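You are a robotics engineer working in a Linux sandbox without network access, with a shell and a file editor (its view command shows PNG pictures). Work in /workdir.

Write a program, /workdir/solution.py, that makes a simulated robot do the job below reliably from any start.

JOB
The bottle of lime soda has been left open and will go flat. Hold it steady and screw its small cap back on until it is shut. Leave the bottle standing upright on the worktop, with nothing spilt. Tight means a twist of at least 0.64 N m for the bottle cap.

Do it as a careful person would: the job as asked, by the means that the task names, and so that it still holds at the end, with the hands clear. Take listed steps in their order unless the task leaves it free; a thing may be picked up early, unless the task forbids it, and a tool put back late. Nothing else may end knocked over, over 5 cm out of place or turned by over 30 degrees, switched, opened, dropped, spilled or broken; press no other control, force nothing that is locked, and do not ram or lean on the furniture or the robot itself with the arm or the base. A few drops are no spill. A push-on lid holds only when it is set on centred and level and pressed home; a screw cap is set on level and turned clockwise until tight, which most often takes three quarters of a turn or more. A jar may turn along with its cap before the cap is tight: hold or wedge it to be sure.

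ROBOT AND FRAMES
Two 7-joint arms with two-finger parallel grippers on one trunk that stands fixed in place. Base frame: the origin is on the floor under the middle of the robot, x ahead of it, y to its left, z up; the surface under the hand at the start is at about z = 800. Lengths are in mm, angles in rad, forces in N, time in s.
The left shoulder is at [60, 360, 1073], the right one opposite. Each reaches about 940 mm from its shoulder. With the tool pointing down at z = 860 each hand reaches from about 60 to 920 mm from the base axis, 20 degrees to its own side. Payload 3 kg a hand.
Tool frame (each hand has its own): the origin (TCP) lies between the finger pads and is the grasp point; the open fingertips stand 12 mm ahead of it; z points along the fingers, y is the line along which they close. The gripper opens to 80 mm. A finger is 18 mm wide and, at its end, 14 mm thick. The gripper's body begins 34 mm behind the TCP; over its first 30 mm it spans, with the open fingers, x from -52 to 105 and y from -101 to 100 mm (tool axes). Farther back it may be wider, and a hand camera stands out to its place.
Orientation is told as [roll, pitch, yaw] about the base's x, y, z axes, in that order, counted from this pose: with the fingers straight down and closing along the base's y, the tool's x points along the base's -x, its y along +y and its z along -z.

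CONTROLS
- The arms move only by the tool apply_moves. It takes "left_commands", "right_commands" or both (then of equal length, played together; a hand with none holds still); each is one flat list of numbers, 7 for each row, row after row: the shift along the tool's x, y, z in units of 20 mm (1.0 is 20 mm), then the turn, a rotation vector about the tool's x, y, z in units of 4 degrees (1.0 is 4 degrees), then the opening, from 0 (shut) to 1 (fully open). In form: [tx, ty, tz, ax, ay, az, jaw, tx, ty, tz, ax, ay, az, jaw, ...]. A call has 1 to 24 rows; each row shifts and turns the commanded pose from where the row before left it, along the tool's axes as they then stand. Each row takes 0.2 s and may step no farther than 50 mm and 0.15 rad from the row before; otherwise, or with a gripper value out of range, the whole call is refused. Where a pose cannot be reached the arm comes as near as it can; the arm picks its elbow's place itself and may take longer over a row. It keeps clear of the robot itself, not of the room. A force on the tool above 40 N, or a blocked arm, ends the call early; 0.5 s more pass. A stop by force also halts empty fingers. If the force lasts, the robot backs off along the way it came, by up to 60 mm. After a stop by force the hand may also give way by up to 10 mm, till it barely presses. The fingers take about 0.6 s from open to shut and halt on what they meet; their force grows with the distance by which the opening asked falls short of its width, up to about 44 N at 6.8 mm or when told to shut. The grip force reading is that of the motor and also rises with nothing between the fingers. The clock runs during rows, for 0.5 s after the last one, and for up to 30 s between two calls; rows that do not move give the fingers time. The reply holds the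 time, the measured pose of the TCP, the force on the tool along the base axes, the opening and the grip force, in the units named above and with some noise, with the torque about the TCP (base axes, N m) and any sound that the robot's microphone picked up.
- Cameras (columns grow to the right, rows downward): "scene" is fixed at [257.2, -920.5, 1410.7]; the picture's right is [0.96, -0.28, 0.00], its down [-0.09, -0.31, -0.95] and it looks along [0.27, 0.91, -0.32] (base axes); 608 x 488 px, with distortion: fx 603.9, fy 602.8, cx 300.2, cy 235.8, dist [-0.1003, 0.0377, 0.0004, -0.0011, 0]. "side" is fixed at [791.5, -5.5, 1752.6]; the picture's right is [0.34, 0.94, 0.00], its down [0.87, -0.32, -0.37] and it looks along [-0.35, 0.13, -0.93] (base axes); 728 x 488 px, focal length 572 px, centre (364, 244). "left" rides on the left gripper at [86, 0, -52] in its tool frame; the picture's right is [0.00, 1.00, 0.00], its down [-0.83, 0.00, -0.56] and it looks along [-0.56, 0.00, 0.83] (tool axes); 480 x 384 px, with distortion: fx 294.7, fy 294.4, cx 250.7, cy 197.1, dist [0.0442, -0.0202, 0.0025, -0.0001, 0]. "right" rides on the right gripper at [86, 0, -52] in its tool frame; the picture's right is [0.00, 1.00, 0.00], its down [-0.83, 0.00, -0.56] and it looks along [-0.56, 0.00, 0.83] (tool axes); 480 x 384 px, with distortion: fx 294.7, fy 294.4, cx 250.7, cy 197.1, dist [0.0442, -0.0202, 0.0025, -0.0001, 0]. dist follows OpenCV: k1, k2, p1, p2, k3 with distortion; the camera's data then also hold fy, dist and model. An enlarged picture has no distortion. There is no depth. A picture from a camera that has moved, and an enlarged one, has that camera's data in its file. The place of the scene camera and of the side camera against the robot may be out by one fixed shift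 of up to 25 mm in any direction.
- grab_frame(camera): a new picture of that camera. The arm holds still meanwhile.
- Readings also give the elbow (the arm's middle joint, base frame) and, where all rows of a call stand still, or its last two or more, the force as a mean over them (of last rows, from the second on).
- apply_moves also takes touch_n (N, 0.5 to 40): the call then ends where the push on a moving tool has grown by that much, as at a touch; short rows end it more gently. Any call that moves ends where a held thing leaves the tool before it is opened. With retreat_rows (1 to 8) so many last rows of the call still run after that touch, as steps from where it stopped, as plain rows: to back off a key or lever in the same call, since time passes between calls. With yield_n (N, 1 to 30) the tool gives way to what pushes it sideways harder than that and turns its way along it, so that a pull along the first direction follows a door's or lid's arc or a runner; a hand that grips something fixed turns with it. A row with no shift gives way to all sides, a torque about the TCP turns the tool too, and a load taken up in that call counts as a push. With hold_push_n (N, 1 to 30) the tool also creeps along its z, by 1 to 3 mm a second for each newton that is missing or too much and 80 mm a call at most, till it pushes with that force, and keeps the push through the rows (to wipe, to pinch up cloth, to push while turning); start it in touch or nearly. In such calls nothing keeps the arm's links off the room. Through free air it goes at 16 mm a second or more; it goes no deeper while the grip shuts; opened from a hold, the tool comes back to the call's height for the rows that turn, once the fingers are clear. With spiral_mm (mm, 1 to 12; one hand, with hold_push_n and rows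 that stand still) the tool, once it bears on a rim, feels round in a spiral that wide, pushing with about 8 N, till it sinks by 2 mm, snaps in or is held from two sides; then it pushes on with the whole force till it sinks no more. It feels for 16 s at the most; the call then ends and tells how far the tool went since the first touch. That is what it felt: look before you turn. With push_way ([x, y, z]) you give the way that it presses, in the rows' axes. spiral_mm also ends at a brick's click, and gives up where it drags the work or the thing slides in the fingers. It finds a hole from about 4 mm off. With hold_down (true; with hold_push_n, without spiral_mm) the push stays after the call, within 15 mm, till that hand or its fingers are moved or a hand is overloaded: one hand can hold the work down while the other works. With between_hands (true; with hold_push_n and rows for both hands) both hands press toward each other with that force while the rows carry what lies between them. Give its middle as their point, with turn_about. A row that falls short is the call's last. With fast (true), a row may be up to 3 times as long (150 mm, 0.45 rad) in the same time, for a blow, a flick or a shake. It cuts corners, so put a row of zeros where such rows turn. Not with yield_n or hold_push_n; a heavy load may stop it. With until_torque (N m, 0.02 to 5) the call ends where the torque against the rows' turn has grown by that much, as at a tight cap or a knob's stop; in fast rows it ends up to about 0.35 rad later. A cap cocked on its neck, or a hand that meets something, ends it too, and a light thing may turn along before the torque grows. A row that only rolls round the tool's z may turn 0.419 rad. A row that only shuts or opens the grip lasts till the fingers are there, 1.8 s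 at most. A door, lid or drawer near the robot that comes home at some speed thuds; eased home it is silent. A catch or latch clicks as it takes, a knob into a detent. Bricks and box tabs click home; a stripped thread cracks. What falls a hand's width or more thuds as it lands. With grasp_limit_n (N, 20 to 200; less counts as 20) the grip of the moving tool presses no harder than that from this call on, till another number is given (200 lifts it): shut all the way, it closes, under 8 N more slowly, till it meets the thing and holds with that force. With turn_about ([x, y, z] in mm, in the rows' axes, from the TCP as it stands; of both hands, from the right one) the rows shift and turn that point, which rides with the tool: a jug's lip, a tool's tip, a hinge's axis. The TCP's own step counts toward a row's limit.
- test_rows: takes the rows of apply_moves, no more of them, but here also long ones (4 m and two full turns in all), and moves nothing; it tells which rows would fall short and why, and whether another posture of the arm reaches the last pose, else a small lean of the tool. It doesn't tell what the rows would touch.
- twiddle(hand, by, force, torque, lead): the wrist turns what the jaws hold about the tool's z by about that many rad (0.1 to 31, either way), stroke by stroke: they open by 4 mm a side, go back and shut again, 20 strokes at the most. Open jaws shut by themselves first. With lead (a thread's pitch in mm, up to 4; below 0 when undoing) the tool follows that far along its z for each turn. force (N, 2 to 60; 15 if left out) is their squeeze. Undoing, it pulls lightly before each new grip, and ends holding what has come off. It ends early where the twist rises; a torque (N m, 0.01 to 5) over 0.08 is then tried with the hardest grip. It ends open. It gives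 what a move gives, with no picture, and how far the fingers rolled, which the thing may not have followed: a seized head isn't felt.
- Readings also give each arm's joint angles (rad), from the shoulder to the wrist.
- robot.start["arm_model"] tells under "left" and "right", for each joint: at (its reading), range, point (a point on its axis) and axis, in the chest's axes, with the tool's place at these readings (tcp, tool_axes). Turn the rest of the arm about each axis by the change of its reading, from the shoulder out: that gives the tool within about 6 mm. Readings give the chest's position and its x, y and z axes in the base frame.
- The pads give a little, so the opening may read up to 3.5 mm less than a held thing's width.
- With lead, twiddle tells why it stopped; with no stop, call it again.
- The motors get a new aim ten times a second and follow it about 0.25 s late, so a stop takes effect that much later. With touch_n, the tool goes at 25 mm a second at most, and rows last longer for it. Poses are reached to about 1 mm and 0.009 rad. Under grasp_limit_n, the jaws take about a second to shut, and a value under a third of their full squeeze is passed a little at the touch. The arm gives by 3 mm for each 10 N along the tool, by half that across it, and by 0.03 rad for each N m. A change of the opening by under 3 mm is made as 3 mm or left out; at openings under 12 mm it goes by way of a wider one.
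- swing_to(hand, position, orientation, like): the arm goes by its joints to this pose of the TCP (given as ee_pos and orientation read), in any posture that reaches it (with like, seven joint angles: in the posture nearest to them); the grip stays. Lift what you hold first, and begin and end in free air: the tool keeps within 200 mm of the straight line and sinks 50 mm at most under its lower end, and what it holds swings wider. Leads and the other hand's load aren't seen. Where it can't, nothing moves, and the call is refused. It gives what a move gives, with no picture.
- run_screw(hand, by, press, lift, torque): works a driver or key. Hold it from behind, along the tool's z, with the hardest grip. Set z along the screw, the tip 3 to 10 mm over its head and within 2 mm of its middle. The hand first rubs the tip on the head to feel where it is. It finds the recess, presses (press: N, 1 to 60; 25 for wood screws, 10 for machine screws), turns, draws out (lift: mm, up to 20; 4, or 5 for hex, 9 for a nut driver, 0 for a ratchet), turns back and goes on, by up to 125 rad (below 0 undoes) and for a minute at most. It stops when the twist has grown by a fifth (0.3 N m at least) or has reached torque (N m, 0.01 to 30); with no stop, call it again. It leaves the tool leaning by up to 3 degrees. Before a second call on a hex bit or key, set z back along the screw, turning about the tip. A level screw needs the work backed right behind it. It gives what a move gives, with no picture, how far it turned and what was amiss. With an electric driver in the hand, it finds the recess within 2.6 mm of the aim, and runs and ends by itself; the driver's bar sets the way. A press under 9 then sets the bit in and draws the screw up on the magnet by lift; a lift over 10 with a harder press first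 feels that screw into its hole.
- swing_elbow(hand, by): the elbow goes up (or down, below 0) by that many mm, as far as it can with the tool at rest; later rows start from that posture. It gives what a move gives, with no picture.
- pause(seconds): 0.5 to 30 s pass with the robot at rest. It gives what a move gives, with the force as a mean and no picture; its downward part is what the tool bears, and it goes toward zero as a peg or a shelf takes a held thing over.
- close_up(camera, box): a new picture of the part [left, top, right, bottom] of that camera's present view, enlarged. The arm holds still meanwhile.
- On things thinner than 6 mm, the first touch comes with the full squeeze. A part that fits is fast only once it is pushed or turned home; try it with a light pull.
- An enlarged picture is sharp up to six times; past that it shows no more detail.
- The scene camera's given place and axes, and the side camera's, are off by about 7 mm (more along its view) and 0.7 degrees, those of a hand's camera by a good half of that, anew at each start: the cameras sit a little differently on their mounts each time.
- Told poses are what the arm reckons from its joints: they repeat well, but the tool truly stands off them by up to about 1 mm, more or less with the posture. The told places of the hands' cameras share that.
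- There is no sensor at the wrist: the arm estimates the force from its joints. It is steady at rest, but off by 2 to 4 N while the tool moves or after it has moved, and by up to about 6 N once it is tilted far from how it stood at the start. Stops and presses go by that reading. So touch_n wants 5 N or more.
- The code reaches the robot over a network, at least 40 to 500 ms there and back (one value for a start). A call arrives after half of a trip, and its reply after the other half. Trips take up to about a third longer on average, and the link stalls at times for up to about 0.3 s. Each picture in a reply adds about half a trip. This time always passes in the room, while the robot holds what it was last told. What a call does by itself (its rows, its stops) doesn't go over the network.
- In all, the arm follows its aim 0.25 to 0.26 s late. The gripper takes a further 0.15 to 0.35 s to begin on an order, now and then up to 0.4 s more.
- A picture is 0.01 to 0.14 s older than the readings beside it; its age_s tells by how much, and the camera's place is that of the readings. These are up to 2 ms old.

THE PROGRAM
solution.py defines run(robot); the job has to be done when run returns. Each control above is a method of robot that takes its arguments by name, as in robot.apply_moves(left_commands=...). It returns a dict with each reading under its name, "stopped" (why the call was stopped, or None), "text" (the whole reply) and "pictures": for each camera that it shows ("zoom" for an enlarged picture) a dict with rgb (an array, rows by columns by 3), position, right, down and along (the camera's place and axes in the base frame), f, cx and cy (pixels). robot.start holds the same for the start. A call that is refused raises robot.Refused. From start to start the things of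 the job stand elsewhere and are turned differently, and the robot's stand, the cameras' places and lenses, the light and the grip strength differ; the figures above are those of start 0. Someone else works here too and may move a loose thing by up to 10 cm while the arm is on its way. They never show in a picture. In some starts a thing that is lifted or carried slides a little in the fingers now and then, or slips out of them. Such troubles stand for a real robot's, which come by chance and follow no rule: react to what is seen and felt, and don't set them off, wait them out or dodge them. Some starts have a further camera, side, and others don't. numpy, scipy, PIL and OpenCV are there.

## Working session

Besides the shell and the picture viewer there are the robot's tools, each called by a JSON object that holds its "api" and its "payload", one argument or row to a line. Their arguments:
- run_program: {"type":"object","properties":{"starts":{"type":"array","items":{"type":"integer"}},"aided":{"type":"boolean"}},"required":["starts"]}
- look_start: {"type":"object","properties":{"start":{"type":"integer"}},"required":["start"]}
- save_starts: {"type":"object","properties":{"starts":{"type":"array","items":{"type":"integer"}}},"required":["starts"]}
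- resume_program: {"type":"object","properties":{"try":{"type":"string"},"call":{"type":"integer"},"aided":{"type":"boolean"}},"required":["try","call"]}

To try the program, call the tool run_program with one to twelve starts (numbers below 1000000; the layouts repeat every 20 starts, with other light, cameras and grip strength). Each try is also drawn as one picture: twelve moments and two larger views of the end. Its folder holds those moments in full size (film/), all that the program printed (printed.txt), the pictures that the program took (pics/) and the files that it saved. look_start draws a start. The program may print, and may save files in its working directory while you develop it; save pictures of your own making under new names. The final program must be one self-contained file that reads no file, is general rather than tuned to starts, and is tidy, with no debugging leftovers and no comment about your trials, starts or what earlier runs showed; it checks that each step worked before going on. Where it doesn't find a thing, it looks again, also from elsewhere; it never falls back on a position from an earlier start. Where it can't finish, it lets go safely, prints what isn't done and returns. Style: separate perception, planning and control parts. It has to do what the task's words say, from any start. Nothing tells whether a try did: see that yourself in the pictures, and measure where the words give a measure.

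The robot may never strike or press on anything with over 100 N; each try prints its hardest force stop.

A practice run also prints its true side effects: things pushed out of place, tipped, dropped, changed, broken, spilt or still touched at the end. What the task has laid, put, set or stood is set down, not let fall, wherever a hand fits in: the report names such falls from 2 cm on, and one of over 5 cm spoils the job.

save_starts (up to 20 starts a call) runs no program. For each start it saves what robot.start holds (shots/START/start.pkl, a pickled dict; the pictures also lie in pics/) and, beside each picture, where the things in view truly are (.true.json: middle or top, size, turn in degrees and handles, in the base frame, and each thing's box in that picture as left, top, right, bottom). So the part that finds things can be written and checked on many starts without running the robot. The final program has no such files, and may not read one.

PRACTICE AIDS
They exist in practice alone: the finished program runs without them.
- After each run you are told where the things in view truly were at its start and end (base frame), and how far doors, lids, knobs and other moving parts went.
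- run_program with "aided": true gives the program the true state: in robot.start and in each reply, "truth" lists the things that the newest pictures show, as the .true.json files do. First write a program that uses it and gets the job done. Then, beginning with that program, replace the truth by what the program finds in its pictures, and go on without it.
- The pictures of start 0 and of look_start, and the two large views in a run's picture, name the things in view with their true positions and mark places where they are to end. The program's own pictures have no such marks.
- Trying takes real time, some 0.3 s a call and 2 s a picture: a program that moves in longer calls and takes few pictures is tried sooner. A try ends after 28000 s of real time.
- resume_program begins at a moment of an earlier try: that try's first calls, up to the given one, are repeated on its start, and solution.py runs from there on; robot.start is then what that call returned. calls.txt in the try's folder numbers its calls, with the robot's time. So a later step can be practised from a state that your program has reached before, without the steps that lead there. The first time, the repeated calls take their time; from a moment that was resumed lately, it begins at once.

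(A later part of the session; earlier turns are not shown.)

```bash
cd /workdir; cat src/70_job*
```

```text
# ------------------------------------------------------------------ the job: looking

LOOKOUTS = ((560.0, 230.0, 0.0), (470.0, 330.0, -0.6), (600.0, 200.0, 0.6), (400.0, 200.0, 0.0), (680.0, 260.0, -0.3))
PARKING = (420.0, 440.0)
TILES = ((0, 0, 260, 208), (220, 0, 480, 208), (0, 176, 260, 384), (220, 176, 480, 384))
MOVED = 25.0            # a thing found farther than this from its place calls for a new plan


def on_worktop(place):
    """A measured place, put on the worktop unless it is farther from it than measuring errs."""
    return at_height(place, WORKTOP) if abs(place[2] - WORKTOP) < 3.0 else place


def measure_bottle(hand, guess, reach):
    view = hand.close_up(cylinder_points(guess + 75.0 * UP, BOTTLE_RADIUS + reach, 70.0))
    return fit_upright(view, label_outline, guess, 3.0, reach)


def view_neck(hand, bottle):
    return hand.close_up(cylinder_points(bottle + RING_LOW * UP, CAP_RADIUS + 10.0, 32.0))


def tell_ends(hand, cap):
    """The cap the right way round, from a view that it fills, so that the exposure suits it."""
    view = hand.close_up(cap.points(2.0), zoom=16.0)
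    return with_ends_told(view, fit_loose_cap(view, cap, 4.0).values)


def find_bottle(views):
    """The bottle's foot and whether the cap is on its neck, from the whole views and closer looks; or None."""
    guesses = {hand: spot_bottle(view) for hand, view in views.items()}
    fits = {hand: measure_bottle(hand, guess, 20.0) for hand, guess in guesses.items() if guess is not None}
    for hand in sorted(fits, key=lambda hand: -fits[hand].support):
        if fits[hand].support > 0.4:
            foot = at_height(fits[hand].values, WORKTOP)
            view = view_neck(hand, foot)
            bare, capped = fit_neck(view, foot, whole=True), fit_capped_neck(view, foot)
            print("neck %.2f %.2f %.2f" % (fits[hand].support, bare.support, capped.support))  # dbg
            if max(bare.support, capped.support) > 0.6:
                return foot, capped.support > bare.support
    return None


def find_cap(views, bottle):
    """The loose cap, from the hands' whole views and closer looks; or None.

    The ends of a cap on its side don't show well from above, so they are not told apart here.
    """
    looks = [(hand, hand.close_up(guesses[0].points(14.0)), guesses) for hand, view in views.items()
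             for guesses in spot_caps(view, finger_mask(view) | bottle_mask(view, bottle))[:3]]
    fits = [(fit_loose_cap(view, guesses[0], 12.0), hand) for hand, view, guesses in looks]
    if all(fit.support < 0.88 for fit, _ in fits):
        fits += [(fit_loose_cap(view, guess, 12.0), hand) for hand, view, guesses in looks for guess in guesses[1:]]
    fit, hand = max(fits, key=lambda entry: entry[0].support, default=(None, None))
    if fit is None or fit.support < 0.7:
        return None
    print("cap %.2f" % fit.support, end=" ")  # dbg
    return tell_ends(hand, fit.values) if fit.values.is_flat else fit.values


def survey(hands):
    """Looks over the worktop, from more places if need be, until it has found the bottle and the cap."""
    tiles, found = [], None
    for lookout in LOOKOUTS:
        for hand in sorted(hands, key=lambda hand: hand.arm.side * hand.place[1]):
            hand.wait_at(*lookout)
        views = {hand: hand.whole_view() for hand in hands}
        tiles += [hand.part_view(box) for hand in hands for box in TILES]
        found = find_bottle(views) or found
        if found:
            bottle, capped = found
            cap = None if capped else find_cap(views, bottle)
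            if capped or cap is not None:
                return Scene(bottle, cap, WorktopMap(tiles, bottle, cap))
    raise Impasse("the cap is nowhere to be seen" if found else "no upright bottle is to be seen")


# ------------------------------------------------------------------ the job: the bottle

BOTTLE_GRIP = 26.0      # a harder squeeze digs into the thin wall
BOTTLE_LIFT = 10.0
SLIGHT_TILT = 0.1       # a bottle that is let go at this tilt rights itself


def look_at_bottle(hand, scene):
    fit = measure_bottle(hand, scene.bottle, 15.0)
    if fit.support < 0.5 or apart(fit.values, scene.bottle) > MOVED:
        raise Setback("the bottle doesn't stand where it did")
    scene.bottle = on_worktop(fit.values)


def approach_bottle(hand, height, heading, scene):
    """Brings the open fingers round the bottle from the side, looking as it goes."""
    for back in (SIDE_STANDOFF, 105.0, 55.0) if hand.is_high else (55.0,):
        hand.move(*side_pose(scene.bottle, height, heading, back))
        look_at_bottle(hand, scene)
    hand.move(*side_pose(scene.bottle, height, heading, 55.0), within=1.5)
    hand.move(*side_pose(scene.bottle, height, heading), stride=12.0, within=1.0)


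def grip_bottle(hand, height, heading, scene):
    """Grips the bottle that stands between the open fingers, from that heading."""
    hand.move(*side_pose(scene.bottle, height, heading), stride=12.0, within=1.0)
    hand.grip(0.0, BOTTLE_GRIP)
    if abs(hand.width - 2 * BOTTLE_RADIUS + 6.0) > 6.0:
        raise Setback("the bottle is not between the fingers")


def release_bottle(hand):
    """Opens the fingers. If one of them hangs on, the hand must stay: it would drag the bottle along."""
    for _ in range(4):
        hand.grip(1.0)
        if hand.width > 78.8:
            return
    raise Impasse("a finger doesn't come free of the bottle")


def hold_bottle(hand, grasp, scene):
    """Grips the bottle across two facets, where it is narrowest and doesn't turn in the fingers.

    Trial grips from three headings tell where they lie. The hand then turns back to its heading with the bottle.
    """
    hand.swing(grasp.entry)
    approach_bottle(hand, HOLD_HEIGHT, grasp.heading, scene)
    phases, widths = np.radians([0.0, -120.0, 120.0]), []
    for phase in phases:
        grip_bottle(hand, HOLD_HEIGHT, grasp.heading + phase / BOTTLE_FACETS, scene)
        widths.append(hand.width)
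        release_bottle(hand)
    narrowest = np.angle(-np.exp(1j * phases) @ widths) / BOTTLE_FACETS
    grip_bottle(hand, HOLD_HEIGHT, grasp.heading + narrowest + 0.03, scene)
    hand.move(*side_pose(scene.bottle, HOLD_HEIGHT, grasp.heading), stride=10.0, within=1.0)
    print("facets", widths, "%.0f" % np.degrees(narrowest), hand.width)  # dbg


class Load:
    """The bottle in a hand that carries it, watched through that hand's camera."""

    def __init__(self, hand, scene):
        self.hand = hand
        fit = fit_upright(self.view(), lambda eye: ring_outline(eye, True), scene.bottle, 3.0, 8.0)
        if fit.support < 0.5:
            raise Setback("the gripped bottle's neck doesn't show")
        points = np.array([at_height(fit.values, hand.place[2]), fit.values + RING_TOP * UP])
        self.first = self.now = HeldBottle(*(points - hand.place) @ hand.axes)

    def view(self):
        return self.hand.close_up(cylinder_points(self.hand.place + 25.0 * UP, 30.0, 45.0))

    def has_slid(self):
        """Looks at the bottle; one that doesn't show counts as slid."""
        fit = fit_held_bottle(self.view(), self.now)
        if fit.support > 0.5:
            self.now = HeldBottle(self.first.pivot, fit.values)
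        moved = self.now.ring - self.first.ring  # dbg
        if fit.support < 0.7 or np.linalg.norm(moved) > 1.5: print("load", moved, "%.2f" % fit.support)  # dbg
        return fit.support <= 0.5 or np.linalg.norm(self.now.ring - self.first.ring) > 3.0

    def pose(self):
        """The middle of the bottle's foot, and its axis."""
        axis = self.hand.axes @ self.now.axis
        below = CARRY_HEIGHT + self.first.length - self.now.length
        return self.hand.place + BOTTLE_AHEAD * self.hand.axes[:, 2] - below * axis, axis


def stand_bottle(hand, load, scene):
    """Sets the carried bottle upright if it has swung far, lowers it onto the worktop and opens the fingers."""
    for _ in range(2):
        foot, axis = load.pose()
        if np.linalg.norm(np.cross(axis, UP)) < SLIGHT_TILT:
            break
        spin = levelling(axis)
        hand.move(at_height(foot, scene.bottle[2] + 5.0) + spin @ (hand.place - foot), spin @ hand.axes, stride=6.0)
        load.has_slid()
    foot = load.pose()[0]
    hand.lower_onto(hand.place[2] - max(foot[2] - scene.bottle[2], 0.0))
    scene.bottle = at_height(foot, scene.bottle[2])
    release_bottle(hand)


def carry_bottle(hand, carry, scene):
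    """Carries the bottle just above the worktop, leg by leg. If it slides, it is stood down and gripped anew."""
    hand.swing(carry.grasp.entry)
    stations, heading = list(carry.stations), carry.grasp.heading
    for _ in range(6):
        approach_bottle(hand, CARRY_HEIGHT, heading, scene)
        grip_bottle(hand, CARRY_HEIGHT, heading, scene)
        load = Load(hand, scene)
        try:
            hand.move(hand.place + BOTTLE_LIFT * UP, stride=3.0, within=1.5)
            while not load.has_slid() and stations:
                place, heading = stations.pop(0)
                foot = at_height(place, scene.bottle[2] + BOTTLE_LIFT)
                hand.move(*side_pose(foot, CARRY_HEIGHT, heading), stride=8.0)
        finally:
            stand_bottle(hand, load, scene)
        if not stations:
            leave_bottle(hand, scene)
            return
        back_off(hand, scene)
    raise Setback("the bottle keeps sliding in the fingers")


def drags_bottle(hand, forward, scene):
    """Draws the open hand back a little and looks; if the bottle has come along, it is pushed back to its place."""
    start = hand.place
    hand.move(start - 30.0 * forward, stride=10.0)
    fit = measure_bottle(hand, scene.bottle - 15.0 * forward, 25.0)
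    print("back %.2f" % fit.support, fit.values - scene.bottle)  # dbg
    dragged = (fit.values - hand.place) @ forward < BOTTLE_AHEAD + 12.0
    if dragged:
        hand.move(start, stride=10.0)
    return dragged


def back_off(hand, scene):
    """Lets go of the standing bottle and draws the hand straight back, seeing that the bottle doesn't come along."""
    release_bottle(hand)
    start, forward = hand.place, unit(at_height(hand.axes[:, 2], 0.0))
    gap = (scene.bottle - start) @ forward
    if gap < BOTTLE_AHEAD + 15.0 and all(drags_bottle(hand, forward, scene) for _ in range(3)):
        raise Impasse("a finger doesn't come free of the bottle")
    hand.move(start - np.clip(90.0 - gap, 0.0, 110.0) * forward, stride=20.0)


def leave_bottle(hand, scene):
    """Backs off from the bottle, sees that it stands upright by itself, and raises the hand."""
    back_off(hand, scene)
    look_at_bottle(hand, scene)
    hand.rise()


# ------------------------------------------------------------------ the job: the cap

CAP_LIFT = 12.0
LOOSE_GRIP = 0.6        # the opening at which the fingers roll freely round the cap
FREE_TWIST = 0.25       # a cap that turns with less is still running down its thread
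TWIST_NOISE = 0.05      # what a single reading may be too high by
AIMED_TWIST, SURE_TWIST = TIGHT + 0.15, TIGHT + 0.1     # with a margin for the arms' bias


def holds_cap(hand):
    return hand.opening == 0.0 and CAP_HEIGHT - 4.0 < hand.width < 2 * CAP_RADIUS + 2.0


def check_cap_held(hand):
    if not holds_cap(hand):
        raise Setback("the cap is not between the fingers")


def shut_on_cap(hand):
    hand.grip(0.0)
    check_cap_held(hand)


def approach_cap(hand, grasp, scene):
    """Comes down over the cap, looking as it goes."""
    hand.swing(grasp.entry)
    hand.move(*top_pose(scene.cap, grasp.heading, grasp.lean, 250.0), within=10.0)
    for back in (120.0, 40.0):
        hand.move(*top_pose(scene.cap, grasp.heading, grasp.lean, back))
        fit = fit_loose_cap(hand.close_up(scene.cap.points(12.0)), scene.cap, 15.0)
        if fit.support < 0.6 or apart(fit.values.place, scene.cap.place) > MOVED:
            raise Setback("the cap doesn't lie where it did")
        scene.cap = fit.values


def grip_cap(hand, heading, lean, scene):
    """Lowers the open fingers round the cap, to just over the worktop, and grips it."""
    hand.move(*top_pose(scene.cap, heading, lean, 8.0), stride=10.0, within=1.0)
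    if hand.feel(*top_pose(scene.cap, heading, lean)):
        hand.move(hand.place + 1.5 * UP, within=1.0)
    shut_on_cap(hand)


def pick_cap(hand, grasp, scene):
    approach_cap(hand, grasp, scene)
    grip_cap(hand, grasp.heading, grasp.lean, scene)


def tip_cap(hand, tipping, scene):
    """Takes the cap with the hand leaning one way and sets it down again with the hand leaning the other way."""
    heading = tipping.grasp.heading
    approach_cap(hand, tipping.grasp, scene)
    cap, above = tell_ends(hand, scene.cap), hand.place
    if cap.is_upright:
        return
    first, last = tipping.leans if cap.is_flat or cap.crown @ way(heading) > 0 else tipping.leans[::-1]
    print("tip", cap, first, last)  # dbg
    try:
        hand.move(above, from_above(heading, first), stride=25.0)
        grip_cap(hand, heading, first, scene)
        hand.move(hand.place + CAP_LIFT * UP, stride=6.0)
        hand.move(hand.place, from_above(heading, last), stride=25.0)
        hand.lower_onto(cap.place[2] + CAP_BELOW + 4.0)
        hand.grip(1.0)
    finally:
        hand.move(above)
        hand.move(above, from_above(heading), stride=25.0)


def put_cap_down(hand, place, axes, scene):
    """Sets the held cap down on a bare place, keeping it low if the way there is clear."""
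    if low_way_is_clear(hand.place, hand.axes, place, axes, scene):
        hand.move(hand.place + CAP_LIFT * UP, stride=6.0)
    else:
        hand.draw_back()
    hand.move(at_height(place, hand.place[2]), axes, stride=25.0, within=10.0)
    hand.move(place + (CAP_BELOW + CAP_LIFT) * UP)
    hand.lower_onto(place[2] + CAP_BELOW)
    hand.grip(1.0)


def fetch_cap(hand, fetch, scene):
    pick_cap(hand, fetch.grasp, scene)
    put_cap_down(hand, fetch.place, from_above(fetch.heading, fetch.grasp.lean), scene)


def hover_over_neck(hand, scene):
    """Goes over the neck with the camera looking away from the shoulder; a wound-up wrist unwinds first."""
    hand.draw_back()
    if min(hand.roll_room(1), hand.roll_room(-1)) < 1.2:
        hand.roll((hand.roll_room(1) - hand.roll_room(-1)) / 2, 0.2)
    hand.move(scene.bottle + NECK_HOVER * UP, from_above(bearing(scene.bottle - hand.arm.shoulder)), stride=25.0)


def look_at_neck(hand, scene):
    """Measures the held cap and the neck under it in one picture, so that the camera's errors cancel."""
    check_cap_held(hand)
    view = hand.close_up(np.concatenate([cylinder_points(scene.bottle + RING_LOW * UP, RING_OUTER + 4.0, 4.0),
                                         cylinder_points(hand.place, CAP_RADIUS + 4.0, 5.0)]))
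    cap, ring = fit_held_cap(view), fit_neck(view, scene.bottle)
    if min(cap.support, ring.support) < 0.45:
        raise Setback("the cap or the neck doesn't show where it should")
    scene.bottle = ring.values
    return HeldCap(*cap.values)


def seat_cap(hand, scene):
    """Sets the held cap level on the neck and starts its thread; gives the middle of its open edge."""
    heading = bearing(scene.bottle - hand.arm.shoulder)
    hover_over_neck(hand, scene)
    held = look_at_neck(hand, scene)
    hand.move(*held.pose_at(scene.bottle + (BOTTLE_HEIGHT + 9.0) * UP, heading), stride=10.0)
    for _ in range(3):
        held = look_at_neck(hand, scene)
        hand.move(*held.pose_at(scene.bottle + (BOTTLE_HEIGHT + 3.0) * UP, heading), stride=10.0, within=0.6)
        hand.feel(*held.pose_at(scene.bottle + (CAP_SEATED - 4.0) * UP, heading), stride=2.0)
        edge = held.edge(hand.place, hand.axes)
        print("seat", edge - scene.bottle, np.array(list(vars(held).values())))  # dbg
        if edge[2] < scene.bottle[2] + (BOTTLE_HEIGHT + CAP_SEATED) / 2:
            scene.cap = None
            hand.roll(1.2, 0.1, edge, hold_push_n=5.0)
            return at_height(scene.bottle, edge[2])
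        scene.bottle[2] = edge[2] - BOTTLE_HEIGHT
        hand.move(hand.place + 7.0 * UP, stride=4.0)
    raise Setback("the cap doesn't slip over the neck")


def wind_up(hand, edge, sense):
    """Puts the loose fingers round the cap on the neck, ready for a clockwise (1) or a backward (-1) stroke."""
    hand.grip(LOOSE_GRIP)
    hand.move(edge + (CAP_BELOW + 3.0) * UP, from_above(hand.heading), stride=15.0, within=1.5)
    hand.roll(sense * (0.15 - hand.roll_room(-sense)), 0.4)
    hand.move(edge + CAP_BELOW * UP, from_above(hand.heading), within=0.8)


def unscrew_cap(hand, edge, scene):
    """Turns a cap that sits loose or askew on the neck backward until a light pull lifts it off."""
    for _ in range(4):
        wind_up(hand, edge, -1)
        shut_on_cap(hand)
        hand.roll(0.3 - hand.roll_room(-1), 0.1, lead=THREAD_LEAD)
        edge = at_height(edge, hand.place[2] - CAP_BELOW)
        if not hand.feel(hand.place + 18.0 * UP, force=8.0):
            scene.cap = LooseCap(scene.bottle, UP)
            return
    raise Setback("the cap doesn't come off the neck")


class Gauge:
    """The twist on the cap, as the mean of what the turning and the holding arm feel: their errors are their own."""

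    def __init__(self, turner, holder):
        self.turner, self.holder = turner, holder
        self.idle = 0.0

    @property
    def twist(self):
        return (self.turner.reading("ft_torque") - self.holder.reading("ft_torque"))[2] / 2 - self.idle

    def tare(self):
        """Takes what is read while the loose fingers roll clockwise for zero."""
        twists = []
        for _ in range(5):
            self.turner.roll(0.03, 0.03)
            twists.append(self.twist)
        self.idle += np.mean(twists[1:])


def tighten(hand, gauge):
    """Turns on in small steps until the twist is high or the cap proves free; gives the most that it bore.

    The fingers may slide on the cap for a while before they bite again, so a falling twist doesn't end it.
    """
    most = 0.0
    for step in range(60):
        if most > AIMED_TWIST or (step > 3 and most < FREE_TWIST) or hand.roll_room(1) < 0.1:
            break
        before = gauge.twist
        hand.roll(0.04 if before < 0.4 else 0.02, 0.04)
        print("%d" % (100 * gauge.twist), end=" ")  # dbg
        most = max(most, (before + gauge.twist) / 2, gauge.twist - TWIST_NOISE)
    print("|")  # dbg
    return most


def turn_stroke(hand, gauge):
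    """Turns the gripped cap as far as the wrist goes or until it is tight; gives the most twist that it bore."""
    twist = tighten(hand, gauge)
    while twist < FREE_TWIST and hand.roll_room(1) > 1.0:
        if hand.roll(hand.roll_room(1) - 0.8, 0.1, lead=THREAD_LEAD, until_torque=0.35):
            twist = tighten(hand, gauge)
    return twist


def screw_cap(hand, holder, edge):
    """Turns the cap clockwise, stroke by stroke, until it is tight; gives the most twist that it bore."""
    gauge, twists = Gauge(hand, holder), [0.0]
    for _ in range(8):
        wind_up(hand, edge, 1)
        gauge.tare()
        shut_on_cap(hand)
        twists.append(turn_stroke(hand, gauge))
        if twists[-1] > AIMED_TWIST or sum(twist > 0.5 for twist in twists) == 3:
            break
        edge = at_height(edge, hand.place[2] - CAP_BELOW)
    return max(twists)


def lift_off(hand, scene):
    """Opens the fingers and lifts them off the cap on the neck, without dragging it along."""
    hand.grip(LOOSE_GRIP)
    for _ in range(3):
        if not hand.feel(at_height(hand.place, scene.bottle[2] + NECK_HOVER - 20.0), stride=5.0, force=8.0):
            hand.draw_back()
            return
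    raise Setback("the fingers don't come free of the cap")


def look_at_capped_neck(hand, scene):
    """Goes over the neck, and gives the middle of the open edge of the cap on it."""
    hover_over_neck(hand, scene)
    fit = fit_capped_neck(view_neck(hand, scene.bottle), scene.bottle)
    print("capped", fit.values, round(fit.support, 2))  # dbg
    if fit.support < 0.5:
        raise Setback("the cap doesn't show on the neck")
    return fit.values + scene.bottle[2] * UP


def is_screwed_down(edge, scene):
    return edge[2] < scene.bottle[2] + (CAP_SHUT + CAP_SEATED) / 2


def set_cap_on(hand, grasp, scene):
    """Gets the cap properly onto the neck, wherever it is now; gives the middle of its open edge."""
    if scene.cap is not None:
        pick_cap(hand, grasp, scene)
    else:
        hand.swing(grasp.entry)
        edge = look_at_capped_neck(hand, scene)
        if is_screwed_down(edge, scene):
            return edge
        unscrew_cap(hand, edge, scene)
    return seat_cap(hand, scene)


# ------------------------------------------------------------------ the job: its course

ROUNDS = 20


class Job:
    """The hands, what was last seen, and whether the cap has been found tight."""

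    def __init__(self, robot):
        readings = dict(robot.start)
        self.hands = [Hand(robot, readings, name) for name in HANDS]
        self.arms = [hand.arm for hand in self.hands]
        self.scene = None
        self.tight = False

    def clear_for(self, grasp):
        """The hand that is to make the grasp, after the other one has gone out of its way."""
        hand, other = sorted(self.hands, key=lambda hand: hand.arm is not grasp.arm)
        other.wait_at(*PARKING)
        return hand, other

    def move_bottle(self, carry):
        carry_bottle(self.clear_for(carry.grasp)[0], carry, self.scene)

    def prepare_cap(self):
        """Takes a cap that lies wrong way up or too far off one step nearer to being ready."""
        scene = self.scene
        tipping = plan_tipping(self.arms, scene)
        fetch = None if tipping else plan_fetch(self.arms, scene)
        carry = None if tipping or fetch else plan_clearing(self.arms, scene)
        print("prepare", scene.cap, tipping and (tipping.grasp.arm.side, round(tipping.grasp.heading, 2), tipping.leans), fetch and (fetch.grasp.arm.side, fetch.grasp.lean, fetch.place), carry and carry.stations[-1][0])  # dbg
        if tipping:
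            tip_cap(self.clear_for(tipping.grasp)[0], tipping, scene)
        elif fetch:
            fetch_cap(self.clear_for(fetch.grasp)[0], fetch, scene)
        elif carry:
            self.move_bottle(carry)
        else:
            raise Impasse("no hand can get at the cap")

    def make_room(self):
        """Brings the bottle to where both hands can work if it isn't there; gives the plan for the capping."""
        plan = plan_in_place(self.arms, self.scene)
        carry = plan_better_place(self.arms, plan, self.scene)
        print("plan", self.scene.bottle[:2], self.scene.cap and self.scene.cap.place[:2], plan and (round(plan.cost), int(plan.hold.arm.side)), carry and (round(carry.cost), int(carry.grasp.arm.side), carry.stations[-1][0][:2]))  # dbg
        if carry:
            self.move_bottle(carry)
            plan = plan_in_place(self.arms, self.scene)
        if plan is None:
            raise Setback("the hands can't both get at the bottle and the cap")
        return plan

    def cap_bottle(self):
        """Holds the bottle, screws the cap on, checks that it is down and tight, and lets go."""
        plan, scene = self.make_room(), self.scene
        holder, turner = self.clear_for(plan.hold)
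        hold_bottle(holder, plan.hold, scene)
        twist = screw_cap(turner, holder, set_cap_on(turner, plan.pick, scene))
        lift_off(turner, scene)
        print("twist %.2f" % twist, holder.width)  # dbg
        if not is_screwed_down(look_at_capped_neck(turner, scene), scene):
            raise Setback("the cap has not gone down its thread")
        if twist < SURE_TWIST:
            raise Setback("the cap is not surely tight")
        self.tight = True
        print(f"The cap is down its thread and bore a twist of {twist:.2f} N m.")
        turner.grip(1.0)
        turner.wait_at(*PARKING)
        leave_bottle(holder, scene)

    def stand_back(self):
        """Sets down what the hands hold and draws them clear, the upper one first."""
        scene = self.scene
        for hand in sorted(self.hands, key=lambda hand: hand.is_level):
            if scene is None or hand.is_high:
                continue
            if hand.is_level:
                back_off(hand, scene)
                hand.rise()
                continue
            if scene.cap is not None and holds_cap(hand):
                put_cap_down(hand, cap_places(hand.arm, hand.place, scene)[0], hand.axes, scene)
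            elif scene.cap is None and hand.place[2] < scene.bottle[2] + NECK_HOVER - 20.0:
                lift_off(hand, scene)
            hand.grip(1.0)
            hand.wait_at(*PARKING)

    def advance(self):
        """Looks at how things stand and does what comes next; tells whether the job is done."""
        self.stand_back()
        self.scene = survey(self.hands)
        self.tight = self.tight and self.scene.cap is None
        if not cap_is_ready(self.arms, self.scene):
            self.prepare_cap()
        elif not self.tight:
            self.cap_bottle()
        return self.tight

    def give_up(self):
        """Lets go safely and tells what isn't done."""
        try:
            self.stand_back()
        except (Setback, Impasse) as trouble:
            print(f"Not done: the hands are not clear, for {trouble}.")
        if self.tight:
            print("Not done: the cap is tight, but the bottle was not seen standing by itself.")
        else:
            print("Not done: the cap is not screwed on tight.")


def run(robot):
    job = Job(robot)
    for _ in range(ROUNDS):
        try:
            if job.advance():
                print("Done: the cap is tight and the bottle stands upright.")
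                return
        except Setback as setback:
            print(f"Setback: {setback}.")
        except Impasse as impasse:
            print(f"Impasse: {impasse}.")
            break
    job.give_up()
```

```bash
cd /workdir; cat src/60_control*; cat src/15_dims.py; ls runs | tail -30
```

```text
# ------------------------------------------------------------------ control

class Setback(Exception):
    """A step did not work out; the hands stand back and the job is taken up afresh."""


class Impasse(Exception):
    """The job can't be finished, and no further attempt would help."""


class Hand:
    """One arm with its gripper and its camera. Both hands share the newest readings."""

    def __init__(self, robot, readings, name):
        self.robot, self.readings, self.name = robot, readings, name
        self.arm = ArmModel(readings, name)
        self.opening = 1.0
        self.picture = readings["pictures"][name]
        self.mount, self.mount_support = Mount.as_told(self.picture, self.place, self.axes), 0.0

    def reading(self, what):
        return np.array(self.readings[f"{self.name}_{what}"], float)

    @property
    def place(self):
        return self.reading("ee_pos")

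    @property
    def axes(self):
        return axes_of(self.reading("orientation"))

    @property
    def joints(self):
        return self.reading("joint angles")

    @property
    def width(self):
        return float(self.reading("grip_width"))

    @property
    def heading(self):
        """Where the camera looks, for a hand whose fingers point down."""
        return bearing(-self.axes[:, 0])

    @property
    def is_level(self):
        return abs(self.axes[2, 2]) < 0.5

    @property
    def is_high(self):
        return self.place[2] > TRAVEL_HEIGHT - 40.0

    def roll_room(self, sense):
        """How far the wrist can still roll about the tool's z: clockwise (1) or backward (-1)."""
        return abs((self.arm.high if sense * self.arm.roll_sense > 0 else self.arm.low)[6] - self.joints[6])

    def call(self, control, **arguments):
        try:
            reply = getattr(self.robot, control)(**arguments)
        except self.robot.Refused as refusal:
            raise Setback(f"{control} was refused: {refusal}") from None
        self.readings.update(reply)
        return reply

    def view_of(self, picture):
        return View(picture, self.mount, self.place, self.axes)

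    def settle(self):
        """Lets the arm come to rest, so that its readings tell where the camera is."""
        self.call("pause", seconds=0.5)

    def whole_view(self):
        """A view of all that the camera sees; the open fingers in it tell how the camera truly sits."""
        self.settle()
        picture = self.call("grab_frame", camera=self.name)["pictures"][self.name]
        fit = fit_mount_error(self.view_of(picture), self.width)
        if fit.support > max(self.mount_support + 0.05, 0.4):
            self.mount, self.mount_support = self.mount.corrected(fit.values), fit.support
        return self.view_of(picture)

    def part_view(self, box):
        reply = self.call("close_up", camera=self.name, box=[float(side) for side in box])
        return self.view_of(reply["pictures"]["zoom"])

    def close_up(self, points, zoom=6.0):
        """A view that takes in the points, enlarged by that much at the most."""
        self.settle()
        view = self.view_of(self.picture)
        pixels = view.project(points)
        low, high = pixels.min(axis=0), pixels.max(axis=0)
        half = view.size * np.clip(np.max((high - low + 8.0) / view.size), 1.0 / zoom, 1.0) / 2
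        middle = np.clip((low + high) / 2, half, view.size - half)
        return self.part_view([*(middle - half), *(middle + half)])

    def play(self, steps, **options):
        """Plays steps (a shift and a turn in the tool's axes each); gives the reason of a stop, or None."""
        rows = [[*(shift / 20.0), *(np.degrees(spin) / 4.0), self.opening] for shift, spin in steps]
        for first in range(0, len(rows), 24):
            commands = [float(value) for row in rows[first:first + 24] for value in row]
            stop = self.call("apply_moves", **{f"{self.name}_commands": commands}, **options)["stopped"]
            if stop:
                return stop
        return None

    def steps_to(self, place, axes, stride):
        """Equal steps to a pose. A turn smaller than the wrist's own play is left out: it would only overshoot."""
        shift = (place - self.place) @ self.axes
        spin = Rotation.from_matrix(self.axes.T @ axes).as_rotvec()
        spin *= np.linalg.norm(spin) > 0.012
        count = max(1, int(np.ceil(max(np.linalg.norm(shift), 280.0 * np.linalg.norm(spin)) / stride)))
        return [(shift @ Rotation.from_rotvec(spin * index / count).as_matrix() / count, spin / count)
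                for index in range(count)]

    def is_at(self, place, axes, within):
        angle = Rotation.from_matrix(self.axes.T @ axes).magnitude()
        return np.linalg.norm(place - self.place) < within and angle < max(0.015, 0.01 * within)

    def move(self, place, axes=None, stride=35.0, within=3.0):
        """Goes straight to a pose through free air."""
        axes = self.axes if axes is None else axes
        for _ in range(4):
            if self.is_at(place, axes, within):
                return
            stop = self.play(self.steps_to(place, axes, stride))
            if stop:
                raise Setback(f"the {self.name} hand was {stop}")
            if not self.is_at(place, axes, 15.0):
                break
        if not self.is_at(place, axes, within + 3.0):
            raise Setback(f"the {self.name} hand fell short of its aim")

    def feel(self, place, axes=None, stride=3.0, force=6.0):
        """Goes gently toward a pose, and tells whether it met something on the way."""
        stop = self.play(self.steps_to(place, self.axes if axes is None else axes, stride), touch_n=force)
        if stop and "as much as was asked" not in stop:
            raise Setback(f"the {self.name} hand was {stop}")
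        return bool(stop)

    def lower_onto(self, z):
        """Lowers what is held until it bears on something, at about the TCP's height z or above."""
        for _ in range(3):
            before = self.place[2]
            touched = self.feel(at_height(self.place, z - 3.0))
            if not touched or self.place[2] < z + 1.0 or self.place[2] > before - 1.0:
                return

    def draw_back(self):
        """Goes above the bottle's height: a level hand straight up, another one back along its fingers."""
        out = UP if self.is_level else -self.axes[:, 2]
        self.move(self.place + out / out[2] * max(WORKTOP + NECK_HOVER - self.place[2], 0.0), stride=25.0, within=10.0)

    def rise(self):
        """Goes up to the travel height; it draws in, if it has to, only once it is above the bottle."""
        if not self.is_high:
            self.draw_back()
            posture = self.arm.raised(self.joints)
            aim = self.place if posture is None else self.arm.forward(posture)[0]
            self.move(at_height(aim, TRAVEL_HEIGHT), within=15.0)

    def swing(self, posture):
        """Rises, and goes by its joints to a posture in free air."""
        self.rise()
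        place, axes = self.arm.forward(posture)[:2]
        stop = self.call("swing_to", hand=self.name, position=place.tolist(), orientation=orientation_of(axes),
                         like=posture.tolist())["stopped"]
        if stop:
            raise Setback(f"the {self.name} hand's swing was {stop}")

    def wait_at(self, x, y, heading=0.0):
        """Goes with the fingers down to a place high over the worktop; y and heading count toward its own side."""
        pose = np.array([x, self.arm.side * y, TRAVEL_HEIGHT]), from_above(self.arm.side * heading)
        if not self.is_at(*pose, 10.0):
            self.swing(self.arm.follow([pose], TOP_POSTURE)[0])

    def grip(self, opening, force=200.0):
        """Opens or shuts the fingers, and waits for them."""
        self.opening = opening
        self.play([(np.zeros(3), np.zeros(3))], grasp_limit_n=force)
        self.play([(np.zeros(3), np.zeros(3))])

    def roll(self, angle, stride, centre=None, lead=0.0, **options):
        """Turns clockwise about the tool's z, or the upright through a centre, and sinks by the lead for each turn.

        Gives the reason of a stop, or None.
        """
        axis = UP if centre is None else -UP @ self.axes
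        offset = np.zeros(3) if centre is None else (centre - self.place) @ self.axes
        count = max(1, int(np.ceil(abs(angle) / stride)))
        part = angle / count
        shift = offset - turn(axis, part) @ offset + axis * lead * part / (2 * np.pi)
        return self.play([(shift, axis * part)] * count, **options)
# ------------------------------------------------------------------ dimensions

WORKTOP = 800.0                 # its rough height; each thing's own height is taken from the pictures
HANDS = ("left", "right")

# The bottle, with heights counted from its foot. The ring is the white one that stays on the neck.
BOTTLE_RADIUS, BOTTLE_HEIGHT = 32.0, 214.0
BOTTLE_FACETS = 12              # its wall is not quite round to the touch
LABEL_RADIUS = 32.3
LABEL_BANDS = ((81.2, 95.4), (137.1, 142.3))
RING_OUTER, RING_INNER, RING_LOW, RING_TOP = 15.2, 13.1, 195.2, 198.7

# The cap, with heights counted from its open edge. Its top edge is rounded, so its outline is a little lower.
CAP_RADIUS, CAP_HEIGHT = 15.7, 16.0
CAP_CROWN_RADIUS, CAP_CROWN_HEIGHT = 15.35, 15.5
CAP_BELOW = 14.4                # its open edge, from the TCP of a hand whose fingertips just clear the worktop
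CAP_SEATED, CAP_SHUT = 206.5, 201.0     # its open edge over the bottle's foot: just set on, and screwed down
THREAD_LEAD = 3.3
TIGHT = 0.64
054_start200027
054_start200045
054_start200048
054_start6518
054_start9807
055_start200048
056_start200048
057_start200048
058_start200048
059_start200048
060_start200048
061_start200048
062_start200048
062_start2106
062_start52
062_start53
062_start6518
062_start9807
063_start21100
063_start21201
063_start21302
063_start21403
063_start21504
063_start21605
063_start21706
063_start21807
063_start21908
063_start22009
063_start22110
063_start22211
```

```bash
cd /workdir; cat src/50_plan*
```

```text
# ------------------------------------------------------------------ planning

TRAVEL_HEIGHT = WORKTOP + 420.0     # for the TCP; clear of all that stands on the worktop
THING_HEIGHT = 100.0                # taken for every thing on the map
HOLD_HEIGHT, CARRY_HEIGHT = 88.0, 138.0     # where the bottle is gripped: below the turning hand, or above things
BOTTLE_AHEAD = 8.5                  # of the TCP; deeper in the hand, the thin wall may jam on the fingers
SIDE_STANDOFF = 160.0               # where the approach to the bottle begins
CARRY_LEG = 22.0                    # so short that a bottle whose foot drags all the way still doesn't topple
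NECK_HOVER = BOTTLE_HEIGHT + 50.0
TIPPING_LEANS = ((-0.82, 0.58), (-0.82, 0.2), (-0.45, 0.58))    # any farther and the hand meets the worktop
SIDE_POSTURE = np.array([-0.66, 0.77, 0.91, 2.33, 2.43, 0.99, -0.27])
TOP_POSTURE = np.array([0.3, 0.4, 0.0, 1.5, 0.0, 1.25, 0.0])

# Centres and radii of balls that cover the palm, the open fingers, the wrist and the camera, in the tool frame.
HAND_BALLS = np.array([[0, y, -67, 33] for y in (-70, -35, 0, 35, 70)]
                      + [[0, s * y, z, 14] for s in (-1, 1) for y, z in ((47, 0), (54, -22))]
                      + [[0, 0, -120, 46], [0, 0, -190, 56]]
                      + [[86, 0, -52, 26], [48, 0, -75, 22], [-24, 0, -66, 30]], float)


class ArmModel:
    """An arm's joints as the robot tells them: where they put the tool, and which posture reaches a pose."""

    def __init__(self, start, name):
        model = start["arm_model"][name]
        chest, frame = np.array(start["chest position"]), np.array(start["chest axes"])
        self.rest = np.array(model["at"])
        self.low, self.high = np.array(model["range"]).T
        self.low[3] = 0.7           # a straighter elbow gains no reach and controls badly
        self.high[2] = 1.4          # with the upper arm rolled farther, the shoulder may flip over on the way down
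        self.points = np.array(model["point"]) @ frame + chest
        self.directions = unit(np.array(model["axis"]) @ frame)
        self.tcp = np.array(model["tcp"]) @ frame + chest
        self.axes = Rotation.from_matrix((np.array(model["tool_axes"]) @ frame).T).as_matrix()
        self.shoulder = self.points[0]
        self.side = np.sign(self.shoulder[1])
        self.roll_sense = np.sign(self.directions[6] @ self.axes[:, 2])

    def forward(self, joints):
        """The TCP, the tool's axes, and a point on and the direction of each joint's axis."""
        rotation, shift, points, directions = np.eye(3), np.zeros(3), [], []
        for point, direction, angle in zip(self.points, self.directions, joints - self.rest):
            points.append(rotation @ point + shift)
            directions.append(rotation @ direction)
            rotation = rotation @ turn(direction, angle)
            shift = points[-1] - rotation @ point
        return rotation @ self.tcp + shift, rotation @ self.axes, np.array(points), np.array(directions)

    def solve(self, place, axes, joints):
        """A posture near the given one that reaches the pose, or None."""
        for _ in range(40):
            tcp, now, points, directions = self.forward(joints)
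            miss = np.concatenate([(place - tcp) / 300.0, Rotation.from_matrix(axes @ now.T).as_rotvec()])
            if np.linalg.norm(miss) < 2e-3:
                return joints
            jacobian = np.vstack([np.cross(directions, tcp - points).T / 300.0, directions.T])
            step = jacobian.T @ np.linalg.solve(jacobian @ jacobian.T + 1e-3 * np.eye(6), miss)
            joints = np.clip(joints + step * min(1.0, 0.5 / np.abs(step).max()), self.low + 0.08, self.high - 0.08)
        return None

    def follow(self, poses, kind):
        """The postures along poses, the first of the same kind as the given posture; None if one is out of reach."""
        swing = bearing(poses[0][0] - self.shoulder) - bearing(self.forward(kind)[0] - self.shoulder)
        postures = [kind + np.eye(7)[0] * swing * self.directions[0][2]]
        for place, axes in poses:
            postures.append(self.solve(place, axes, postures[-1]))
            if postures[-1] is None:
                return None
        return postures[1:]

    def raised(self, joints):
        """The posture at the travel height over that one's pose, drawn in if the arm is too short; or None."""
        place, axes = self.forward(joints)[:2]
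        inward = unit(at_height(self.shoulder - place, 0.0))
        for back in (0.0, 40.0, 80.0, 120.0, 160.0):
            posture = self.solve(at_height(place, TRAVEL_HEIGHT) + back * inward, axes, joints)
            if posture is not None and posture[3] > self.low[3] + 0.2:
                return posture
        return None

    def strain(self, joints):
        """A cost that grows as joints come near their limits."""
        return 60.0 * np.exp(-np.minimum(joints - self.low, self.high - joints) / 0.2).sum()

    def balls(self, joints):
        """Rows of centre and radius of balls that cover the hand, the wrist and the forearm."""
        tcp, axes, points, _ = self.forward(joints)
        forearm = np.column_stack([np.linspace(points[3], points[4], 5), [75, 62, 62, 68, 72]])
        return np.concatenate([hand_balls(tcp, axes), forearm])


@dataclass
class Scene:
    """The bottle's foot, the cap where it was last seen lying (None once it is on the neck), and the map."""
    bottle: np.ndarray
    cap: LooseCap
    ground: WorktopMap


@dataclass
class Grasp:
    """An arm, its tool's heading and lean, the postures at the grasp and high over its approach, and the cost."""
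    arm: ArmModel
    heading: float
    lean: float
    joints: np.ndarray
    entry: np.ndarray
    cost: float


def hand_balls(tcp, axes):
    return np.column_stack([HAND_BALLS[:, :3] @ axes.T + tcp, HAND_BALLS[:, 3]])


def bottle_balls(foot):
    return np.array([[*(foot + z * UP), r] for z, r in ((30, 35), (60, 35), (90, 35), (120, 35), (150, 35), (195, 24))])


def clearance(balls, others):
    between = np.linalg.norm(balls[:, None, :3] - others[None, :, :3], axis=-1)
    return np.min(between - balls[:, None, 3] - others[None, :, 3], initial=np.inf)


def crowding(balls, ground):
    """A cost for how far the balls reach into the space of the things on the map."""
    above = np.maximum(balls[:, 2] - WORKTOP - THING_HEIGHT, 0.0)
    radius = np.sqrt(np.maximum(balls[:, 3] ** 2 - above ** 2, 0.0))
    return 4.0 * np.max(np.maximum(radius + 30.0 - ground.gap(balls), 0.0) * (radius > 0))


def cheapest(options):
    return min((option for option in options if option is not None), key=lambda option: option.cost, default=None)


def side_pose(bottle, height, heading, back=0.0):
    return bottle + height * UP - (back + BOTTLE_AHEAD) * way(heading), from_side(heading)


def top_pose(cap, heading, lean, back=0.0):
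    axes = from_above(heading, lean)
    return cap.place + (CAP_BELOW + 3.5 * abs(np.sin(lean))) * UP - back * axes[:, 2], axes


def plan_side_grasps(arm, bottle, height, ground):
    """The ways to grip the bottle from the side at that height, the cheapest first."""
    grasps = []
    for slant in np.radians(np.arange(-20.0, 61.0, 10.0)):
        heading = bearing(bottle - arm.shoulder) - arm.side * slant
        poses = [side_pose(bottle, height, heading, back) for back in (0.0, SIDE_STANDOFF / 2, SIDE_STANDOFF)]
        entry, tightest = ((at_height(poses[-1][0], z), poses[-1][1]) for z in (TRAVEL_HEIGHT, arm.shoulder[2]))
        postures = arm.follow(poses + [entry], SIDE_POSTURE)
        if postures is not None and arm.solve(*tightest, postures[-1]) is not None:
            balls = np.concatenate([arm.balls(joints) for joints in postures[:-1]])
            if np.min(balls[:, 2] - balls[:, 3]) > WORKTOP + 20.0:
                cost = max(map(arm.strain, postures)) + crowding(balls, ground) + 20.0 * abs(slant - 0.3)
                grasps.append(Grasp(arm, heading, 0.0, postures[0], postures[-1], cost))
    return sorted(grasps, key=lambda grasp: grasp.cost)


def grip_headings(arm, cap, span):
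    """The headings within that span of the arm's own from which the fingers close squarely on the cap."""
    ahead = bearing(cap.place - arm.shoulder)
    quarters = wrapped(bearing(cap.crown) - ahead + np.pi / 2 * np.arange(4))
    slants = np.radians(np.arange(-90.0, 91.0, 15.0)) if cap.is_flat else quarters
    return ahead + slants[np.abs(slants) <= span]


def plan_top_grasp(arm, cap, headings, lean, obstacles, ground):
    """The cheapest way to grip the cap from those headings, with that lean, clear of the obstacles; or None."""
    grasps = []
    for heading in headings:
        poses = [top_pose(cap, heading, lean, back) for back in (0.0, 60.0, 120.0, 190.0, 250.0)]
        balls = np.concatenate([hand_balls(*pose) for pose in poses])
        room, slant = clearance(balls, obstacles), wrapped(heading - bearing(cap.place - arm.shoulder))
        if room > 15.0:
            cost = 2.0 * max(50.0 - room, 0.0) + 0.5 * crowding(balls, ground) + 10.0 * abs(slant)
            grasps.append((cost, heading, poses))
    for cost, heading, poses in sorted(grasps, key=lambda grasp: grasp[0])[:3]:
        postures = arm.follow(poses, TOP_POSTURE)
        entry = None if postures is None else arm.raised(postures[-1])
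        if entry is not None and clearance(arm.balls(postures[0]), obstacles) > 15.0:
            return Grasp(arm, heading, lean, postures[0], entry, cost + arm.strain(postures[-1]) / 2)
    return None


def plan_pick(arm, scene, obstacles, lean=0.0):
    """The cheapest way to grip the cap with that lean, or None."""
    headings = grip_headings(arm, scene.cap, 1.6 if lean == 0.0 else 0.8)
    return plan_top_grasp(arm, scene.cap, headings, lean, obstacles, scene.ground)


@dataclass
class Capping:
    """How one hand holds the bottle and the other gets at the cap, on the worktop or on the neck."""
    hold: Grasp
    pick: Grasp
    cost: float


def plan_capping(holder, turner, bottle, scene):
    """How to cap the bottle if it stood at that place, or None."""
    heading = bearing(bottle - turner.shoulder)
    over = turner.follow([(bottle + NECK_HOVER * UP, from_above(heading))], TOP_POSTURE)
    entry = None if over is None else turner.raised(over[0])
    if entry is None:
        return None
    plans = []
    for hold in plan_side_grasps(holder, bottle, HOLD_HEIGHT, scene.ground)[:4]:
        balls, cost = holder.balls(hold.joints), hold.cost + turner.strain(over[0])
        if scene.cap is None:
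            return Capping(hold, Grasp(turner, heading, 0.0, over[0], entry, 0.0), cost)
        pick = plan_pick(turner, scene, np.concatenate([balls, bottle_balls(bottle)]))
        if pick is not None:
            plans.append(Capping(hold, pick, cost + pick.cost))
    return cheapest(plans)


def pairings(arms, scene):
    """Both ways to cast the arms as holder and turner; first the one whose turner is nearer to the cap."""
    cap = scene.bottle if scene.cap is None else scene.cap.place
    return sorted([arms, arms[::-1]], key=lambda pair: apart(pair[1].shoulder, cap))


def plan_in_place(arms, scene):
    """The best way to cap the bottle where it stands, or None."""
    return cheapest(plan_capping(holder, turner, scene.bottle, scene) for holder, turner in pairings(arms, scene))


@dataclass
class Carry:
    """How the bottle is gripped for carrying, and the places and headings that it goes through."""
    grasp: Grasp
    stations: list
    cost: float


def bottle_route(start, end, scene):
    """The middle place of the best way for the bottle, straight or with one bend, and that way's cost."""
    offsets = np.arange(-160.0, 161.0, 20.0)
    bends = (start + end) / 2 + np.stack(np.meshgrid(offsets, offsets, [0.0]), axis=-1).reshape(-1, 3)
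    ways = np.concatenate([np.linspace(start, bends, 12), np.linspace(bends, end, 12)])
    room = scene.ground.room(ways)
    if scene.cap is not None:
        room = np.minimum(room, apart(ways, scene.cap.place) - CAP_RADIUS)
    wanted = np.minimum(BOTTLE_RADIUS + 30.0, room[0] + 0.3 * apart(ways, start))
    costs = 0.3 * (apart(start, bends) + apart(bends, end)) + 8.0 * np.max(np.maximum(wanted - room, 0.0), axis=0)
    costs += 0.02 * apart(bends, (start + end) / 2)
    return bends[np.argmin(costs)], costs.min()


def plan_carry(arm, grasps, end, scene):
    """How an arm that has these ways to grip the bottle brings it to the end place, or None."""
    arrivals = plan_side_grasps(arm, end, CARRY_HEIGHT, scene.ground) if grasps else []
    if not arrivals:
        return None
    grasp, arrival = grasps[0], arrivals[0]
    bend, cost = bottle_route(scene.bottle, end, scene)
    places = [place for a, b in ((scene.bottle, bend), (bend, end))
              for place in np.linspace(a, b, int(apart(a, b) / CARRY_LEG) + 2)[1:]]
    stations = list(zip(places, np.linspace(grasp.heading, arrival.heading, len(places) + 1)[1:]))
    postures = arm.follow([side_pose(place, CARRY_HEIGHT, heading) for place, heading in stations], grasp.joints)
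    if postures is None:
        return None
    cost += grasp.cost + 0.5 * arrival.cost + max(crowding(arm.balls(joints), scene.ground) for joints in postures)
    return Carry(grasp, stations, cost)


def best_places(cost_of, count):
    """Up to so many places on the worktop, well apart, the cheapest first."""
    across, along = np.arange(450.0, 900.0, 20.0), np.arange(-400.0, 401.0, 20.0)
    places = np.stack(np.meshgrid(across, along, [WORKTOP]), axis=-1).reshape(-1, 3)
    costs = cost_of(places)
    for _ in range(count):
        if np.isfinite(costs.min()):
            place = places[np.argmin(costs)]
            costs[apart(places, place) < 45.0] = np.inf
            yield place


def shortfall(value, wanted):
    return np.maximum(wanted - value, 0.0)


def standing_cost(places, scene):
    """A cost for bringing the bottle to each place, infinite where it has no room to stand."""
    room = scene.ground.room(places) - BOTTLE_RADIUS
    return np.where(room < 18.0, np.inf, 0.3 * apart(places, scene.bottle) + 3.0 * shortfall(room, 50.0))


def plan_new_place(holder, turner, scene):
    """The carry to the place where the bottle is best capped, at the cost of both; None if there is no such place."""
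    def rough_cost(places):
        beside = np.inf if scene.cap is None else holder.side * (places[:, 1] - scene.cap.place[1])
        return (standing_cost(places, scene) + 2.0 * shortfall(beside, 150.0)
                + 2.0 * shortfall(700.0, apart(places, turner.shoulder))
                + 1.0 * shortfall(760.0, apart(places, holder.shoulder)))

    grasps = {arm: plan_side_grasps(arm, scene.bottle, CARRY_HEIGHT, scene.ground) for arm in (holder, turner)}
    carries = []
    for place in best_places(rough_cost, 12):
        capping = plan_capping(holder, turner, place, scene)
        carry = capping and cheapest(plan_carry(arm, grasps[arm], place, scene) for arm in grasps)
        if carry:
            carry.cost += capping.cost
            carries.append(carry)
        if len(carries) == 4:
            break
    return cheapest(carries)


def plan_better_place(arms, plan, scene):
    """A carry for the bottle if there is no plan for it where it stands, or a poor one and a better place."""
    if plan and plan.cost < 80.0:
        return None
    carries = (plan_new_place(holder, turner, scene) for holder, turner in pairings(arms, scene))
    carry = next(filter(None, carries), None)
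    return carry if carry and (plan is None or carry.cost < plan.cost) else None


def cap_is_ready(arms, scene):
    """Whether the cap is on the neck, or lies open end down where a hand can come straight down on it."""
    no_obstacles = np.empty((0, 4))
    return scene.cap is None or (scene.cap.is_upright and any(plan_pick(arm, scene, no_obstacles) for arm in arms))


@dataclass
class Tipping:
    """A grasp from above, and the backward and the forward lean between which the hand swings the cap."""
    grasp: Grasp
    leans: tuple
    cost: float


def plan_tipping_by(arm, heading, scene):
    """The best way for that arm to tip the cap over from that heading, or None."""
    cap, obstacles, plans = scene.cap, bottle_balls(scene.bottle), []
    grasp = plan_top_grasp(arm, cap, [heading], 0.0, obstacles, scene.ground)
    if grasp is None:
        return None
    for leans in TIPPING_LEANS[:1] if cap.is_flat else TIPPING_LEANS:
        postures = arm.follow([top_pose(cap, heading, lean) for lean in np.linspace(*leans, 5)[::-1]], grasp.joints)
        if postures is not None:
            balls = np.concatenate([arm.balls(joints) for joints in postures])
            if clearance(balls, obstacles) > 20.0 and crowding(balls, scene.ground) < 60.0:
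                cost = grasp.cost + max(map(arm.strain, postures)) - 40.0 * (leans[1] - leans[0])
                plans.append(Tipping(grasp, leans, cost))
    return cheapest(plans)


def plan_tipping(arms, scene):
    """How to tip a cap over where it lies: from its crown onto its side, or from its side onto its edge; or None."""
    cap = scene.cap
    return cheapest(plan_tipping_by(arm, heading, scene) for arm in arms for heading in grip_headings(arm, cap, 1.8)
                    if not cap.is_upright and (cap.is_flat or abs(cap.crown @ way(heading)) > 0.9))


def cap_places(arm, near, scene):
    """Places with room all round for the cap, near the given one, in the arm's easy reach and on its side."""
    def cost(places):
        room = scene.ground.room(places)
        return (0.3 * apart(places, near) + 2.0 * shortfall(630.0, apart(places, arm.shoulder))
                + 5.0 * shortfall(room, 100.0) + 50.0 * shortfall(room, 45.0)
                + 1.0 * shortfall(scene.ground.gap(places), 170.0)
                + 2.0 * shortfall(arm.side * (places[:, 1] - scene.bottle[1]), 260.0))

    return list(best_places(cost, 6))


@dataclass
class Fetch:
    """A grasp of the cap, and the place and the heading at which the hand sets it down."""
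    grasp: Grasp
    place: np.ndarray
    heading: float


def plan_fetch(arms, scene):
    """How to bring the cap to where it is ready or can be tipped, leaning no more than need be; or None."""
    obstacles = bottle_balls(scene.bottle)
    picks = (plan_pick(arm, scene, obstacles, lean) for lean in (0.0, 0.3, 0.55) for _, arm in pairings(arms, scene))
    for grasp in filter(None, picks):
        for place in cap_places(grasp.arm, scene.cap.place, scene):
            for spin in (0.0,) if scene.cap.is_flat else (0.0, 0.5, -0.5, 1.0, -1.0):
                then = Scene(scene.bottle, LooseCap(place, turn(UP, spin) @ scene.cap.crown), scene.ground)
                heading = grasp.heading + spin
                if (plan_top_grasp(grasp.arm, then.cap, [heading], grasp.lean, obstacles, scene.ground)
                        and (cap_is_ready(arms, then) or plan_tipping(arms, then))):
                    return Fetch(grasp, place, heading)
    return None


def plan_clearing(arms, scene):
    """A carry that takes the bottle farther from the cap, so that a hand has room there; or None."""
    wanted = apart(scene.bottle, scene.cap.place) + 130.0

    def cost(places):
        return standing_cost(places, scene) + 3.0 * shortfall(apart(places, scene.cap.place), wanted)

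    grasps = {arm: plan_side_grasps(arm, scene.bottle, CARRY_HEIGHT, scene.ground) for arm in arms}
    carries = (cheapest(plan_carry(arm, grasps[arm], place, scene) for arm in arms) for place in best_places(cost, 8))
    return next(filter(None, carries), None) if wanted < 500.0 else None


def low_way_is_clear(tcp, axes, place, end_axes, scene):
    """Whether a hand can go level to a place without meeting the bottle or coming nearer to other things."""
    shift, spin = at_height(place - tcp, 0.0), Rotation.from_matrix(end_axes @ axes.T).as_rotvec()
    stations = [hand_balls(tcp + part * shift, Rotation.from_rotvec(part * spin).as_matrix() @ axes)
                for part in np.linspace(0.0, 1.0, 10)]
    balls = np.concatenate(stations)
    return (clearance(balls, bottle_balls(scene.bottle)) > 15.0
            and crowding(balls, scene.ground) <= max(crowding(stations[end], scene.ground) for end in (0, -1)))
```

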